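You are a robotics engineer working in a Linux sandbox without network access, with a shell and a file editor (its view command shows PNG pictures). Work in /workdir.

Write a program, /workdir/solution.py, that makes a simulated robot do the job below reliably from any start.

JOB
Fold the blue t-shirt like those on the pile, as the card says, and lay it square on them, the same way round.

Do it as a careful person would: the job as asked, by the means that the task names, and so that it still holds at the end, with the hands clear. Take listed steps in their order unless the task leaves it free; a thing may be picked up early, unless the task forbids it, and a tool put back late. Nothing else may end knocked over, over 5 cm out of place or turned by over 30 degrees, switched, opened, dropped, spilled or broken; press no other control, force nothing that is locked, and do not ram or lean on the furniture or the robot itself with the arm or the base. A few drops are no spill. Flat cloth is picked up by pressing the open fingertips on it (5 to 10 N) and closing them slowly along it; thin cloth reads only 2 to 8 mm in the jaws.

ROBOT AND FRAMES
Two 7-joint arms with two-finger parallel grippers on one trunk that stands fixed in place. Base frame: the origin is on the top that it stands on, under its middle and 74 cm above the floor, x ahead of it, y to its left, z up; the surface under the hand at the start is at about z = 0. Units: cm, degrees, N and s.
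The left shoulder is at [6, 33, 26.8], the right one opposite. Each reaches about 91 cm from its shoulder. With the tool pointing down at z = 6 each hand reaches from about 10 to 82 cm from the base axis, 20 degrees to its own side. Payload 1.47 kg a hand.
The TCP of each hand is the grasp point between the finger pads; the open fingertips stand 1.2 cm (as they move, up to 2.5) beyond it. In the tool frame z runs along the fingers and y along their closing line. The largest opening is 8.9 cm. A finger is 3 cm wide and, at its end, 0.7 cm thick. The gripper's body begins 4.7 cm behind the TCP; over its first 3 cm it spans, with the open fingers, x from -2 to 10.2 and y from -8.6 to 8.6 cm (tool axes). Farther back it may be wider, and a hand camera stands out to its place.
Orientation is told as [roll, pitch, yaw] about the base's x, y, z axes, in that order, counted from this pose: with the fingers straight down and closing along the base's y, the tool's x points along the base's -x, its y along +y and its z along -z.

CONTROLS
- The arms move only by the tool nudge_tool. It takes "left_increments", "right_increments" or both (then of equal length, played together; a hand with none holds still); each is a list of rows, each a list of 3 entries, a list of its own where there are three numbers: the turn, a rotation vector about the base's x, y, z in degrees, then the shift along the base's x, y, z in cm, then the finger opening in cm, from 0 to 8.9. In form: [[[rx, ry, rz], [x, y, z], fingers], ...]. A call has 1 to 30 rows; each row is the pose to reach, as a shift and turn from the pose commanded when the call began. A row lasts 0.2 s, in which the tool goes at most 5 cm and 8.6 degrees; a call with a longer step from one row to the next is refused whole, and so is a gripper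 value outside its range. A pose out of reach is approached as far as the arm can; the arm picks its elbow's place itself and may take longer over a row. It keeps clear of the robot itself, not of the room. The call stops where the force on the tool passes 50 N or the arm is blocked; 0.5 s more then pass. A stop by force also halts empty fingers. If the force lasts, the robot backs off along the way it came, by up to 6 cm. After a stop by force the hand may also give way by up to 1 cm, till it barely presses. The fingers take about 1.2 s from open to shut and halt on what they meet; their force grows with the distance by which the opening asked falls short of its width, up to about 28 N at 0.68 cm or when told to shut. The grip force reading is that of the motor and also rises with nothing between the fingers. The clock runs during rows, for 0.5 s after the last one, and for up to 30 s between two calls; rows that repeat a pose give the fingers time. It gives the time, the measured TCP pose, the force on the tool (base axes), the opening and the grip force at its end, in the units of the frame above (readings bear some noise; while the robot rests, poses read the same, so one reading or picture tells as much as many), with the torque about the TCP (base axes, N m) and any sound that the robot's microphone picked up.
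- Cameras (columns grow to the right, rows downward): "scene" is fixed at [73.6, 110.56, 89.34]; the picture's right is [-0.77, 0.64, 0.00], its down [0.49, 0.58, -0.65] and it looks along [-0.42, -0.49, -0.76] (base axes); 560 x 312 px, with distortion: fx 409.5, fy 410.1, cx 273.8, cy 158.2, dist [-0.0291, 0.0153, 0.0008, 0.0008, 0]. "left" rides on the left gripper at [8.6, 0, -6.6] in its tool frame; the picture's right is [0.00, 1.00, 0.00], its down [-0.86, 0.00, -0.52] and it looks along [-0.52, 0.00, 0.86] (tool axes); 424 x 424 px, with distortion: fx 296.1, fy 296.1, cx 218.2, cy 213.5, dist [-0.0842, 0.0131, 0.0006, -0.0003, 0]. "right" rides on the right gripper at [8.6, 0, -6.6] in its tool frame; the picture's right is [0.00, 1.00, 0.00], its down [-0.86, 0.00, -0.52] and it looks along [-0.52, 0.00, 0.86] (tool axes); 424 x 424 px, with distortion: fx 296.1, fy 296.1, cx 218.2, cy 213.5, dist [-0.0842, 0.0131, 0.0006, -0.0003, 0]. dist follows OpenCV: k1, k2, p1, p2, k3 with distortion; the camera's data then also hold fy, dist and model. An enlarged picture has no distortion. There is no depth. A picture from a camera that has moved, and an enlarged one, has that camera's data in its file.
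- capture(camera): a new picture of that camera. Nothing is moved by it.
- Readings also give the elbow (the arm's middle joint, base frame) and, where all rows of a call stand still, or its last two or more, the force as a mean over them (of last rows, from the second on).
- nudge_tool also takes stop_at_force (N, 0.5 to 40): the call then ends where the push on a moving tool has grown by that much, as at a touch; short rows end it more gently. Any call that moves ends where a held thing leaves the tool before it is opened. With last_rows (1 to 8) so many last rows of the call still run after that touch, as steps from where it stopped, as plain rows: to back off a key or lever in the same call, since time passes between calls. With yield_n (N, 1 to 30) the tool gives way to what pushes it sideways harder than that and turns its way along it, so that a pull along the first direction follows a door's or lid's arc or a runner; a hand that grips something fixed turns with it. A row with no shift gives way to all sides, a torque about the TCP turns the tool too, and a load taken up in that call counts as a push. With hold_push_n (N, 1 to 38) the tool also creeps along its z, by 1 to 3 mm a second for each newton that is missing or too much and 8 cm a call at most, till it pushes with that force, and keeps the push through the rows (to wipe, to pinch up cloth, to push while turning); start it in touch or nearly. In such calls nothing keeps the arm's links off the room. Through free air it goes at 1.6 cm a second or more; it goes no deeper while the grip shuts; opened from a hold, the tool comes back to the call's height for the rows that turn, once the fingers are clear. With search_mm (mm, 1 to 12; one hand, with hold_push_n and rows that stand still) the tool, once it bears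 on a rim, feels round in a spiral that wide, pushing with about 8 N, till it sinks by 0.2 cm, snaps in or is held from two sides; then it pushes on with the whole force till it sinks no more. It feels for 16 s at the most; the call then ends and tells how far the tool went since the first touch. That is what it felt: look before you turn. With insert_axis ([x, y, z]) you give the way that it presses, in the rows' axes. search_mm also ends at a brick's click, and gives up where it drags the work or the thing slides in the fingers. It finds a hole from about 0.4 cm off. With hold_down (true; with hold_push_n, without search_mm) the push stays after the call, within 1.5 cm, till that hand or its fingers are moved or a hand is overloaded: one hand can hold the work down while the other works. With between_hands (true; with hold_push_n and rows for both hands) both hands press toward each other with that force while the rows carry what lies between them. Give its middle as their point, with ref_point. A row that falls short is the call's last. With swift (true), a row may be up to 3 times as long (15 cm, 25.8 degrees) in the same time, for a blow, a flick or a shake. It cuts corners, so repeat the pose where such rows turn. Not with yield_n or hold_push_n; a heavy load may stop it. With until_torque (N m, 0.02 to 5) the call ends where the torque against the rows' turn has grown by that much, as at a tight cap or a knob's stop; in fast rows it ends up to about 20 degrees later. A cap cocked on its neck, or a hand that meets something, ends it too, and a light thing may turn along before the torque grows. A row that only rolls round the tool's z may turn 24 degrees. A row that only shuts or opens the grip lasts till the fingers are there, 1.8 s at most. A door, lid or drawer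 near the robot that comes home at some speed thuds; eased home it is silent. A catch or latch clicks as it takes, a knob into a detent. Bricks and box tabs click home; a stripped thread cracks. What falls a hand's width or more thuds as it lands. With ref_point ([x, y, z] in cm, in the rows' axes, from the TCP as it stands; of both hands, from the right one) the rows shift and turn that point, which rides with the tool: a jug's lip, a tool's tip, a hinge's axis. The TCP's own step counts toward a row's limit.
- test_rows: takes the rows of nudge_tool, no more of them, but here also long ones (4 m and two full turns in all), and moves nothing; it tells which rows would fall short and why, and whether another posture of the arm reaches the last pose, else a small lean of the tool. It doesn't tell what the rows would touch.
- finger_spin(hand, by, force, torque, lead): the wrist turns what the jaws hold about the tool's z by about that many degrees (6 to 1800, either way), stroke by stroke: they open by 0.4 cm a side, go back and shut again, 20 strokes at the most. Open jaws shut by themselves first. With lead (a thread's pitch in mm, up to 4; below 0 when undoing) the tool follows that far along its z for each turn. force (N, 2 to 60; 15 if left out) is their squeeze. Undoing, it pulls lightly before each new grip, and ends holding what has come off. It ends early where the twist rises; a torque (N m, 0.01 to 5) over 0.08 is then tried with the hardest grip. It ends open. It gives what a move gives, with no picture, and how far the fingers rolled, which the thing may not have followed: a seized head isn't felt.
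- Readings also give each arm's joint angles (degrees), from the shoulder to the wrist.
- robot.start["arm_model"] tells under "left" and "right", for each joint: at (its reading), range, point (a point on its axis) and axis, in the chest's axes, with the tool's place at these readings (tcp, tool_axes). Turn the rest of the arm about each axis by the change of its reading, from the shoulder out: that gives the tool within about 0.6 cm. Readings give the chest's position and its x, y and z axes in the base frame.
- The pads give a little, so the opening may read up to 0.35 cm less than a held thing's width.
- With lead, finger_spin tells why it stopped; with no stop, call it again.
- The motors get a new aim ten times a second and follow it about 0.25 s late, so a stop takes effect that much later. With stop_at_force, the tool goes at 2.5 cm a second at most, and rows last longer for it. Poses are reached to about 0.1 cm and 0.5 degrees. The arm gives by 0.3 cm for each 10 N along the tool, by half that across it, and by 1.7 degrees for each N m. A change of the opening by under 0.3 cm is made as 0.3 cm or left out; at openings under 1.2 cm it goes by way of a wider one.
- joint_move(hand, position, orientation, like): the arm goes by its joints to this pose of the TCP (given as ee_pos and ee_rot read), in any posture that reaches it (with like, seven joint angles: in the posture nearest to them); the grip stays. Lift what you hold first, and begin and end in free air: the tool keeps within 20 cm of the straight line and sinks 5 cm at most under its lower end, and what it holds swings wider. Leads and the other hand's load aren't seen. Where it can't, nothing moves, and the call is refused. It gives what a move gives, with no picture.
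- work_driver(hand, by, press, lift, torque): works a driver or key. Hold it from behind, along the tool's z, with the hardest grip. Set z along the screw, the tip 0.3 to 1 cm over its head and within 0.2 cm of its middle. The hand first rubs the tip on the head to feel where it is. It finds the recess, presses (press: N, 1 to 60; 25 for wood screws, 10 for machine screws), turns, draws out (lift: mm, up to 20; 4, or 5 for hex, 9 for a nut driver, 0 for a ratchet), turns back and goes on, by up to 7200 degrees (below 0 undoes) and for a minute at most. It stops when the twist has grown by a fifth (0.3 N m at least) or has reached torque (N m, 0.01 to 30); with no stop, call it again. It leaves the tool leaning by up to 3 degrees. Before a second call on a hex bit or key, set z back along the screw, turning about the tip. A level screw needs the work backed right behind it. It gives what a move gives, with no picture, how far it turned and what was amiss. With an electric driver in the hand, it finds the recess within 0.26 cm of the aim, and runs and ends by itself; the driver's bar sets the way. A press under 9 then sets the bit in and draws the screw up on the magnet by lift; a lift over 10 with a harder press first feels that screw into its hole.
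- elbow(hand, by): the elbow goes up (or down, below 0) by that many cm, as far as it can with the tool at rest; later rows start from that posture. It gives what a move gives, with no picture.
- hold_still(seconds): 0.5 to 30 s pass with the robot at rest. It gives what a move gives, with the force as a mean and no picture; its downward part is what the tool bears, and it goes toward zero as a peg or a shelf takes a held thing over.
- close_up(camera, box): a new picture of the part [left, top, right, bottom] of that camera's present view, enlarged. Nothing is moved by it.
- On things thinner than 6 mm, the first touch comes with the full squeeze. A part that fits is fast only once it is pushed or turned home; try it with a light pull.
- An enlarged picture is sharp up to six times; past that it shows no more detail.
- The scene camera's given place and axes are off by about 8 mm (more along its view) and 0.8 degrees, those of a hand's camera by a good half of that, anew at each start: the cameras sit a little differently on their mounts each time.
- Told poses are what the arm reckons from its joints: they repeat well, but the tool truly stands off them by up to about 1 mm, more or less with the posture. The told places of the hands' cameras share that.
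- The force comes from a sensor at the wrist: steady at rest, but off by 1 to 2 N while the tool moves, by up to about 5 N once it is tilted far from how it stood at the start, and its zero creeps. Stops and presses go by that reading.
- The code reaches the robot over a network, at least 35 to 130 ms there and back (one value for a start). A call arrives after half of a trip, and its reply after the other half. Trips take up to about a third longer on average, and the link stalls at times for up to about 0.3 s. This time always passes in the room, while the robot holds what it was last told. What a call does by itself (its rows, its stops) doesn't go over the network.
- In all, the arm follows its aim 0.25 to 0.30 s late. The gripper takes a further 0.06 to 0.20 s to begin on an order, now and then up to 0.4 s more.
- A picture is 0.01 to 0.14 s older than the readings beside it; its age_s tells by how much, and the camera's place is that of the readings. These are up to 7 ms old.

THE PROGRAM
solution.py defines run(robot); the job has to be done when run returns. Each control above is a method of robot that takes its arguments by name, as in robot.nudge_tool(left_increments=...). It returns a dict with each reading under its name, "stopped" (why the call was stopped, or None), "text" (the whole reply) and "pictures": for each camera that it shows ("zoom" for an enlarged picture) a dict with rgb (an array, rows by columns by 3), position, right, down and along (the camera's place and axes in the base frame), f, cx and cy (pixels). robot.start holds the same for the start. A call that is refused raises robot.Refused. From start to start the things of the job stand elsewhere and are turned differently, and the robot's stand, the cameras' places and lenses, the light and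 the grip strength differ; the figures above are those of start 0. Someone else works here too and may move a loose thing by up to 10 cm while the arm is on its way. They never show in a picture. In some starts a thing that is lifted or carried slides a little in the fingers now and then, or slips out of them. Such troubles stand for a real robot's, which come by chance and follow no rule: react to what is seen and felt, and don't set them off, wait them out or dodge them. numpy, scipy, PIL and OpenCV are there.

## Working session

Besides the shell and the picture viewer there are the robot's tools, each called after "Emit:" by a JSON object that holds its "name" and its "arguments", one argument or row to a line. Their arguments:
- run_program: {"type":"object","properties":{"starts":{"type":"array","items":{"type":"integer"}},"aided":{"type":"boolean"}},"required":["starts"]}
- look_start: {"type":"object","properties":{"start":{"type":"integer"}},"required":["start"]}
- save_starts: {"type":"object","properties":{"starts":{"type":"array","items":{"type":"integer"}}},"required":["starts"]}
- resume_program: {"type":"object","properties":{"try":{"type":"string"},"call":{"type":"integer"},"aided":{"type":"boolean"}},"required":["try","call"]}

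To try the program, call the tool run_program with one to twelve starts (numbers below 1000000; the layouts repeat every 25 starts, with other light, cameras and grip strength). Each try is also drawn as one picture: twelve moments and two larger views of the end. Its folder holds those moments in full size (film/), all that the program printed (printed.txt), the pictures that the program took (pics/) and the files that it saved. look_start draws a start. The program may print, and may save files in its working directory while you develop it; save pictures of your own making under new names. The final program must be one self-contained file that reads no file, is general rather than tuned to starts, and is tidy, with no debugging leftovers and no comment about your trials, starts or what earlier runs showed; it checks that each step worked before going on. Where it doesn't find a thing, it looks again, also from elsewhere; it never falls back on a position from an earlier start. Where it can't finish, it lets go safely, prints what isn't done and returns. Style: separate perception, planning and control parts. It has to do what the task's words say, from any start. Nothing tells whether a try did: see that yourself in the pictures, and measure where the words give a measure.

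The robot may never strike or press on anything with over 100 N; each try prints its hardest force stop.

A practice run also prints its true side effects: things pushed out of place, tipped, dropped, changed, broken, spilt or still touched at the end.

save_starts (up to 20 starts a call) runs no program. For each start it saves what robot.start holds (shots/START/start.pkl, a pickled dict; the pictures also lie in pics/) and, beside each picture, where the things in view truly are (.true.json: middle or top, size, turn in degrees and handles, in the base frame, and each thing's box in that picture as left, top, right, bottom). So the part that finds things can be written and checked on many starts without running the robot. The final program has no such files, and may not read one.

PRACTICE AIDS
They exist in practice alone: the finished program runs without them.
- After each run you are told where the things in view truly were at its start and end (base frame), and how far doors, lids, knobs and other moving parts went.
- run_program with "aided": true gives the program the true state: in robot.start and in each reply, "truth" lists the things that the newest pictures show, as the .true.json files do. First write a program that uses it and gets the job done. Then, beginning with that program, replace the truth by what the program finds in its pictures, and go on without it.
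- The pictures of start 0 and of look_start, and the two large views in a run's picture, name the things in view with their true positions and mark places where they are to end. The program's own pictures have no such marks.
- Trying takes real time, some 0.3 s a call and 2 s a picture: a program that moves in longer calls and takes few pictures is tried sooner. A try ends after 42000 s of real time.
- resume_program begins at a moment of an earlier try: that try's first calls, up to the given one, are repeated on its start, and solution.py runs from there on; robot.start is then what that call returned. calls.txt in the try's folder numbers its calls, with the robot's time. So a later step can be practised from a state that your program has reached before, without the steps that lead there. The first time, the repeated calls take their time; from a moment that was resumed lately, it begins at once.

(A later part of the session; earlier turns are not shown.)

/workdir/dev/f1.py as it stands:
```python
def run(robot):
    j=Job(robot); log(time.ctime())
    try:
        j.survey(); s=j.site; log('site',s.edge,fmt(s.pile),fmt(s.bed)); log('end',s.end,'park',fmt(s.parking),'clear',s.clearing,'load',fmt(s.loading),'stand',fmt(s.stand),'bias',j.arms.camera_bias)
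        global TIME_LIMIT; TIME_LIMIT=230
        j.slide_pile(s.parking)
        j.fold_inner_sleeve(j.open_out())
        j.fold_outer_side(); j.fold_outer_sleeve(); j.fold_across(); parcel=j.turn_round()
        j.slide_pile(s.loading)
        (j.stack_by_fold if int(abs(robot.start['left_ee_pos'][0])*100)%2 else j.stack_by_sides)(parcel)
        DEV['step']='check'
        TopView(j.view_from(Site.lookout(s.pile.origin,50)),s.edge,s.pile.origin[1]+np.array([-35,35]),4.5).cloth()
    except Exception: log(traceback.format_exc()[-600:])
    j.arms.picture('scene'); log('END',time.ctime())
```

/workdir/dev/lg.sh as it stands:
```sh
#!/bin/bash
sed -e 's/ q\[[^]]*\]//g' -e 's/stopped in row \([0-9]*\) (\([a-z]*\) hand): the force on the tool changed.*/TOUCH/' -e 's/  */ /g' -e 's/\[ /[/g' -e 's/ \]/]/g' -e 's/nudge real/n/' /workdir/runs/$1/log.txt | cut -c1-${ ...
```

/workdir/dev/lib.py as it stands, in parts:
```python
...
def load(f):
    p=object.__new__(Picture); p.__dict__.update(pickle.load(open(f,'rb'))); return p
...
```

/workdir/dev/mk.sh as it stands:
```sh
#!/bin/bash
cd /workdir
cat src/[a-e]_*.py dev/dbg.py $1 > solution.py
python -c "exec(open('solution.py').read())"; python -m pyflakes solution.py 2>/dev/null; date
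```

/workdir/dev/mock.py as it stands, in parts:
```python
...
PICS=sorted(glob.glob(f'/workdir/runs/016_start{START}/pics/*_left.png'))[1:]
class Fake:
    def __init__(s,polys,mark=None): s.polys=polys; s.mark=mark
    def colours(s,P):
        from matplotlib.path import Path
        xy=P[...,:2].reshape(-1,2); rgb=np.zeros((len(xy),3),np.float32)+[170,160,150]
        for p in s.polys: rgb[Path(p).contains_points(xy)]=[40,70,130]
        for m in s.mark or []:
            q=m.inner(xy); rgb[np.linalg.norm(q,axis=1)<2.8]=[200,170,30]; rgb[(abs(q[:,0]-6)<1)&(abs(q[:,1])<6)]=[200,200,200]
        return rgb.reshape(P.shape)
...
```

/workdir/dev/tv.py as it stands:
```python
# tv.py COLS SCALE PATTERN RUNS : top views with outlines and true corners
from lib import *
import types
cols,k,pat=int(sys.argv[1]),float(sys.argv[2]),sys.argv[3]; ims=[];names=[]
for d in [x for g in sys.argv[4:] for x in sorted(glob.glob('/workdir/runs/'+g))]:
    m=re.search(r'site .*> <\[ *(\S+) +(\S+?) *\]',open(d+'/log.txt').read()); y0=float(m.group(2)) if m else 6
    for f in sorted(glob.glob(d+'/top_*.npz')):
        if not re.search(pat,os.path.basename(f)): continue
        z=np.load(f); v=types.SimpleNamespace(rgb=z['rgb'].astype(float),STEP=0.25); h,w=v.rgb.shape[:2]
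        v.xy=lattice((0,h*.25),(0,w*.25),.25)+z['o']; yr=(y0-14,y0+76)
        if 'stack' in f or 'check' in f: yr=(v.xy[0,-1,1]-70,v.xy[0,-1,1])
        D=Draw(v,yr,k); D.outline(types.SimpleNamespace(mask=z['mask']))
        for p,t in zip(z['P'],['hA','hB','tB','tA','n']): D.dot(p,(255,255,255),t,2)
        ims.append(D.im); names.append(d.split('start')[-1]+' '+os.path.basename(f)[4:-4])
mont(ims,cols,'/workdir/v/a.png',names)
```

```bash
cd /workdir && python - <<'EOF'
s=open('dev/mock.py').read()
s=s.replace("        from matplotlib.path import Path\n","").replace("rgb[Path(p).contains_points(xy)]","rgb[inpoly(p,xy)]")
s=s.replace("class Fake:","""def inpoly(p,q):
    r=np.zeros(len(q),bool)
    for a,b in zip(p,np.roll(p,1,0)): r^=((a[1]>q[:,1])!=(b[1]>q[:,1]))&(q[:,0]<(b[0]-a[0])*(q[:,1]-a[1])/(b[1]-a[1]+1e-9)+a[0])
    return r
class Fake:""")
open('dev/mock.py','w').write(s)
EOF
time python dev/mock.py 19; sed -e 's/ q\[[^]]*\]//g' -e 's/ F\[[^]]*\]//g' -e 's/  */ /g' -e 's/nudge real 0//' /tmp/mock/log.txt | cut -c1-150 | tail -n +15
```

```text
>> slide_pile (<[12.1 93.5] 0.0 >)
#5  t=8.2 | l [11.4 86.1 50. ] o8.9 | r [ 58.7 -15. 35. ] o8.9 
 = find_pile <[11.4 86.1] 1.9 >
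>> slide (left <[11.4 86.1] 1.9 > <[12.1 93.5] 0.0 > (-0.5 -3) 91.9)
#6  t=12.8 | l [11. 83.1 6.1] o8.9 
#7  t=16.6 | l [11. 83.1 1.8] o8.9 touch
#8  t=18.6 | l [11.6 90.5 1.8] o8.9 
#9  t=19.8 | l [11.6 90.5 14. ] o8.9 
#10  t=24.0 | l [12.1 93.5 50. ] o8.9 | r [ 58.7 -15. 35. ] o8.9 
 = find_pile <[12.1 93.5] -0.0 >
>> open_out ()
#11  t=27.0 | l [14.4 42. 58. ] o8.9 | r [ 58.7 -15. 35. ] o8.9 
#12  t=28.4 | l [14.4 39.8 44. ] o8.9 | r [ 58.7 -15. 35. ] o8.9 
 = loose_end <[12.4 52.8] 90.0 82>
>> take_end (<[12.4 52.8] 90.0 82>)
#13  t=30.6 | l [ 2.8 69.5 46. ] o8.9 
>> pinch (r:Aim([12.4 50.9 0. ] y0))
#14  t=35.6 | r [12.4 50.8 2.2] o4.0 
#15  t=37.8 | r [12.4 50.8 -0.1] o4.0 touch
#16  t=38.8 | r [12.4 50.8 -0.2] o0.3 
>> take_by_side ()
>> take_tail ()
#17  t=45.4 | r [16.4 45. 80. ] o0.3 
#18  t=49.6 | r [19.4 15. 48. ] o0.3 
#19  t=51.8 | l [14.4 42. 58. ] o8.9 
 = tail_end <[12.4 52.8] 90.0 79>
>> pinch (l:Aim([12.4 50.9 0. ] y0))
#20  t=55.2 | l [12.4 50.9 2.2] o4.0 
#21  t=57.4 | l [12.4 50.9 -0.1] o4.0 touch
#22  t=58.4 | l [12.4 50.9 -0.2] o0.3 
>> spread ()
#23  t=63.6 | l [39.4 75. 56. ] o0.3 | r [39.4 19. 56. ] o0.3 
#24  t=69.0 | l [39.4 81.5 56. ] o0.3 | r [39.4 12.5 56. ] o0.3 touch
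 = spread 69.0
>> drape (69.0)
#25  t=73.6 | l [ 2.4 83.5 9.9] o0.3 | r [ 2.4 16. 8. ] o0.3 
#26  t=75.2 | l [ 2.4 83.5 21.9] o2.5 
 = drape [ 2.4 49.7]
#27  t=78.4 | l [14.4 42. 58. ] o8.9 
 = find_hem (<[32.2 23.2] -37.4 112> <[32.2 65.8] 34.4 118>)
>> pinch (l:Aim([30.7 24.4 0. ] y0))
#28  t=82.0 | l [30.7 24.4 2.2] o4.0 
#29  t=84.2 | l [30.7 24.4 -0.1] o4.0 touch
#30  t=85.2 | l [30.7 24.4 -0.2] o0.3 
>> spread ()
#31  t=90.6 | l [39.4 67. 56. ] o0.3 | r [39.4 27. 56. ] o0.3 
#32  t=97.2 | l [39.4 74. 56. ] o0.3 | r [39.4 20. 56. ] o0.3 touch
 = spread 54.0
 = take_by_side 54.0
>> lay_out (54.0)
#33  t=103.8 | l [13.9 70.1 8. ] o0.3 | r [11.7 22.9 24. ] o0.3 
#34  t=107.4 | l [ 3.9 69.4 1.8] o0.3 | r [-1.6 22.9 18. ] o0.3 
#35  t=109.2 | l [ 6.9 69.4 13.8] o2.5 
#36  t=112.2 | l [14.4 42. 58. ] o8.9 
 = fit_open_shirt (<[12.9 7.6] 0.7 > 1.7)
 = open_out <[12.9 7.6] 0.7 >
>> fold_inner_sleeve (<[12.9 7.6] 0.7 >)
#37  t=114.6 | r [17.7 22.6 2.5] o0.3 
#38  t=116.4 | r [20.7 22.6 14.5] o2.5 
>> fold_outer_side ()
#39  t=119.8 | l [14.4 42. 58. ] o8.9 | r [ 58.7 -15. 35. ] o8.9 
 = fit_strip <[12.7 8. ] 0.0 >
>> pinch (l:Aim([32.1 68.7 0. ] y90) r:Aim([33.6 20. 0. ] y90))
#40  t=123.6 | l [32.1 68.7 2.2] o3.5 | r [33.6 20. 2.2] o3.5 
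#41  t=125.8 | l [32.1 68.7 -0.1] o3.5 touch
#42  t=128.0 | r [33.6 20. -0.1] o3.5 touch
#43  t=129.0 | l [32.1 68.7 -0.2] o0.3 | r [33.6 20. -0.2] o0.3 
#44  t=132.0 | l [22. 68.7 2.2] o0.3 | r [20.4 20. 2.2] o0.3 
#45  t=133.8 | l [20. 68.7 14.2] o2.5 | r [18.4 20. 14.2] o2.5 
>> fold_outer_sleeve ()
#46  t=137.2 | l [14.4 42. 58. ] o8.9 | r [ 58.7 -15. 35. ] o8.9 
 = fit_strip <[12.7 8. ] 0.0 >
>> pinch (r:Aim([30.7 16.3 0. ] y90))
#47  t=140.6 | r [30.7 16.3 2.2] o3.5 
#48  t=142.8 | r [30.7 16.3 -0.1] o3.5 touch
#49  t=143.8 | r [30.7 16.3 -0.2] o0.3 
#50  t=147.8 | r [ 8.4 22.5 2.2] o0.3 
#51  t=149.6 | r [ 5.4 22.5 14.2] o2.5 
>> fold_across ()
#52  t=153.4 | l [14.4 42. 58. ] o8.9 | r [ 58.7 -15. 35. ] o8.9 
 = fit_strip <[12.7 8. ] 0.0 >
 = folding_line <[15.3 6.4] 2.5 >
>> pinch (l:Aim([ 0.6 11.6 0. ] y0.0) r:Aim([24. 11.3 0. ] y0.0))
#53  t=157.2 | l [ 0.6 11.6 2.2] o3.5 | r [24. 11.3 2.2] o3.5 
#54  t=159.4 | l [ 0.6 11.6 -0.1] o3.5 touch
#55  t=161.6 | r [24. 11.3 -0.1] o3.5 touch
#56  t=162.6 | l [ 0.6 11.6 -0.2] o0.3 | r [24. 11.3 -0.2] o0.3 
#57  t=165.6 | l [ 3.2 5.9 17. ] o0.3 | r [27.4 7. 17. ] o0.3 
#58  t=172.2 | l [ 0.6 63.9 2. ] o0.3 | r [24.9 64.9 2. ] o0.3 
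#59  t=174.4 | l [ 0.4 68.9 14. ] o2.5 | r [24.6 69.9 14. ] o2.5 
>> turn_round ()
#60  t=180.2 | l [14.4 42. 58. ] o8.9 | r [ 58.7 -15. 35. ] o8.9 
 = find_parcel <[12.5 52.9] -90.0 [35.8 27.8]>
>> slide (right <[12.5 52.9] -90.0 [35.8 27.8]> <[14.4 33.1] 0.0 > (3 -2) -0.0)
#61  t=185.2 | r [10.5 49.9 2.2] o8.9 
#62  t=187.4 | r [10.5 49.9 -0.1] o8.9 touch
#63  t=191.2 | r [17.4 31.1 -0.1] o8.9 
#64  t=192.6 | r [17.4 31.1 14. ] o8.9 
#65  t=196.2 | l [14.4 33.1 48. ] o8.9 | r [ 58.7 -15. 35. ] o8.9 
 = find_parcel <[14.3 33.1] -0.0 [35.8 27.8]>
 = turn_round <[14.3 33.1] -0.0 [35.8 27.8]>
>> slide_pile (<[11.4 68.1] 2.0 >)
#66  t=199.6 | l [12.1 93.5 50. ] o8.9 | r [ 58.7 -15. 35. ] o8.9 
 = find_pile <[12.1 93.5] -0.0 >
>> slide (left <[12.1 93.5] -0.0 > <[11.4 68.1] 2.0 > (-0.5 -3) 90.0)
#67  t=204.2 | l [11.6 90.5 6.1] o8.9 
#68  t=208.0 | l [11.6 90.5 1.8] o8.9 touch
#69  t=211.6 | l [11.1 65.1 1.8] o8.9 
#70  t=212.8 | l [11.1 65.1 14. ] o8.9 
#71  t=217.0 | l [11.4 68.1 50. ] o8.9 | r [ 58.7 -15. 35. ] o8.9 
 = find_pile <[11.4 68.1] 1.9 >
>> stack_by_fold (<[14.3 33.1] -0.0 [35.8 27.8]>)
>> pinch (l:Aim([30.7 44.6 0.8] y90) r:Aim([30.7 21.6 0.8] y90))
#72  t=220.6 | l [30.7 44.6 3. ] o4.0 | r [30.7 21.6 3. ] o4.0 
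#73  t=223.0 | l [30.7 44.6 0.5] o4.0 touch
#74  t=225.4 | r [30.7 21.6 0.5] o4.0 touch
#75  t=226.4 | l [30.7 44.6 0.4] o0.3 | r [30.7 21.6 0.4] o0.3 
#76  t=233.0 | l [-4.3 79.1 41.6] o0.3 | r [-3.5 56.1 41.6] o0.3 
#77  t=234.2 | l [-4.3 79.1 41.6] o0.3 | r [-3.5 56.1 41.6] o0.3 
#78  t=239.4 | l [26.9 80.1 6.1] o0.3 | r [27.7 57.2 6.1] o0.3 
#79  t=241.2 | l [29.9 80.2 18.1] o2.5 | r [30.7 57.3 18.1] o2.5 
#80  t=245.6 | l [11.4 68.1 50. ] o8.9 | r [ 58.7 -15. 35. ] o8.9 
END Sun Jan 3 13:43:24 2027
real	0m1.597s
user	0m1.721s
sys	0m0.064s
```

```bash
cd /workdir && python -c "
import pickle
for s in range(25):
    d=pickle.load(open(f'shots/{s}/start.pkl','rb')); print(s,int(abs(d['left_ee_pos'][0])*100)%2,end='; ')
"; dev/mk.sh dev/f1.py
```

```text
0 0; 1 0; 2 1; 3 1; 4 1; 5 0; 6 1; 7 0; 8 0; 9 1; 10 1; 11 1; 12 0; 13 0; 14 0; 15 0; 16 1; 17 1; 18 0; 19 1; 20 0; 21 0; 22 0; 23 1; 24 0; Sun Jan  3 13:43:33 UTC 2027
```

Emit:
{"name": "run_program", "arguments": {
  "starts": [19,10,23,0,13,1],
  "aided": true
}}

```text
start 19: the program ran to its end; ended at 148 s after 54 calls; force stops 0; side effects: esd pile was pushed out of place; picture: runs/017_start19/film.png
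truly, at the start (base frame, cm): blue t-shirt middle [36.5, 19.7, 4.3], its own corners (two of the hem, then the upper outer ends) [[39.0, 16.9, 0.3], [37.6, 11.7, 0.2], [27.9, 20.6, 0.1], [42.5, 31.8, 0.1]], the middle of its top edge [37.1, 19.9, 0.9], 13% lying open; folded blue t-shirt middle [68.3, 51.5, 2.9], turned 47.0 degrees; folded blue t-shirt middle [67.4, 53.2, 0.9], turned 44.0 degrees; folding card middle [47.3, 79.3, 10.7], turned 46.0 degrees
truly, at the end (base frame, cm): blue t-shirt middle [41.5, 6.0, -0.6], its own corners (two of the hem, then the upper outer ends) [[52.1, 40.4, 0.7], [75.4, 21.4, 0.7], [38.9, -15.9, -18.0], [43.6, -7.0, 1.0]], the middle of its top edge [29.4, -2.4, 0.2], 48% lying open

start 10: the program ran to its end; ended at 169 s after 62 calls; force stops 0; side effects: esd tee on the floor; esd pile was pushed out of place; picture: runs/017_start10/film.png
truly, at the start (base frame, cm): blue t-shirt middle [23.8, 4.9, 4.3], its own corners (two of the hem, then the upper outer ends) [[26.2, 2.0, 0.3], [24.8, -3.2, 0.2], [15.1, 5.9, 0.1], [29.9, 16.9, 0.1]], the middle of its top edge [24.3, 5.0, 0.9], 13% lying open; folded blue t-shirt middle [51.8, 23.5, 2.9], turned 46.0 degrees; folded blue t-shirt middle [51.0, 25.2, 0.9], turned 43.0 degrees; folding card middle [33.1, 51.6, 10.7], turned 50.0 degrees
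truly, at the end (base frame, cm): blue t-shirt middle [65.8, 1.2, -71.8], its own corners (two of the hem, then the upper outer ends) [[73.6, -25.3, -72.9], [77.3, 3.1, -73.3], [75.2, 22.7, -73.8], [57.2, -11.2, -73.9]], the middle of its top edge [65.0, 10.5, -73.8], 26% lying open

start 23: the program ran to its end; ended at 142 s after 52 calls; force stops 0; side effects: esd pile was pushed out of place; picture: runs/017_start23/film.png
truly, at the start (base frame, cm): blue t-shirt middle [34.0, 16.5, 4.3], its own corners (two of the hem, then the upper outer ends) [[37.5, 17.9, 0.3], [42.0, 15.0, 0.2], [30.4, 8.5, 0.1], [24.4, 26.0, 0.1]], the middle of its top edge [34.0, 17.0, 0.9], 13% lying open; folded blue t-shirt middle [34.7, 48.0, 2.9], turned 94.0 degrees; folded blue t-shirt middle [33.0, 48.3, 0.9], turned 92.0 degrees
truly, at the end (base frame, cm): blue t-shirt middle [47.4, 19.3, -1.8], its own corners (two of the hem, then the upper outer ends) [[27.2, 48.4, 1.0], [57.9, 54.0, -3.7], [58.1, 3.6, -24.0], [59.1, 14.1, 1.3]], the middle of its top edge [48.5, 6.2, 0.2], 45% lying open

start 0: the program ran to its end; ended at 172 s after 63 calls; force stops 0; side effects: none; picture: runs/017_start0/film.png
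truly, at the start (base frame, cm): blue t-shirt middle [33.4, 38.8, 4.3], its own corners (two of the hem, then the upper outer ends) [[37.2, 39.0, 0.3], [40.5, 34.8, 0.2], [27.5, 32.5, 0.1], [27.4, 50.9, 0.1]], the middle of its top edge [33.6, 39.3, 0.9], 13% lying open; folded blue t-shirt middle [39.8, 71.0, 2.9], turned 85.0 degrees; folded blue t-shirt middle [38.2, 72.4, 0.9], turned 83.0 degrees
truly, at the end (base frame, cm): blue t-shirt middle [50.4, 19.6, 0.1], its own corners (two of the hem, then the upper outer ends) [[33.6, 48.5, 0.6], [63.6, 50.1, 0.7], [61.8, 4.4, -15.2], [64.3, 14.6, -3.8]], the middle of its top edge [42.8, 12.1, 0.2], 44% lying open

start 13: the program ran to its end; ended at 229 s after 80 calls; force stops 0; side effects: esd pile was pushed out of place; picture: runs/017_start13/film.png
truly, at the start (base frame, cm): blue t-shirt middle [23.1, 12.2, 4.3], its own corners (two of the hem, then the upper outer ends) [[26.0, 9.7, 0.2], [25.2, 4.4, 0.2], [14.4, 12.1, 0.1], [27.7, 24.9, 0.1]], the middle of its top edge [23.7, 12.4, 0.9], 13% lying open; folding card middle [32.1, 62.2, 10.7], turned 40.0 degrees; folded blue t-shirt middle [55.2, 37.7, 2.9], turned 51.0 degrees; folded blue t-shirt middle [54.0, 38.9, 0.9], turned 48.0 degrees
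truly, at the end (base frame, cm): blue t-shirt middle [45.6, 7.5, -2.0], its own corners (two of the hem, then the upper outer ends) [[52.6, 42.8, 0.6], [78.9, 25.7, -1.0], [43.9, -8.6, -24.7], [47.0, -6.6, 1.5]], the middle of its top edge [36.7, -6.7, 0.2], 49% lying open

start 1: the program ran to its end; ended at 172 s after 62 calls; force stops 0; side effects: esd pile was pushed out of place; picture: runs/017_start1/film.png
truly, at the start (base frame, cm): blue t-shirt middle [35.7, 6.8, 4.3], its own corners (two of the hem, then the upper outer ends) [[37.7, 3.7, 0.3], [35.7, -1.3, 0.2], [27.2, 8.9, 0.1], [43.2, 18.0, 0.1]], the middle of its top edge [36.2, 6.9, 0.9], 14% lying open; folded blue t-shirt middle [58.9, 29.1, 2.9], turned 49.0 degrees; folded blue t-shirt middle [57.9, 30.5, 0.9], turned 47.0 degrees; folding card middle [33.6, 55.8, 10.7], turned 41.0 degrees
truly, at the end (base frame, cm): blue t-shirt middle [47.0, 3.4, -1.1], its own corners (two of the hem, then the upper outer ends) [[54.6, 37.5, 0.7], [81.0, 19.1, -0.7], [44.4, -16.9, -21.2], [49.5, -10.9, 0.3]], the middle of its top edge [39.4, -2.4, 0.2], 47% lying open
```

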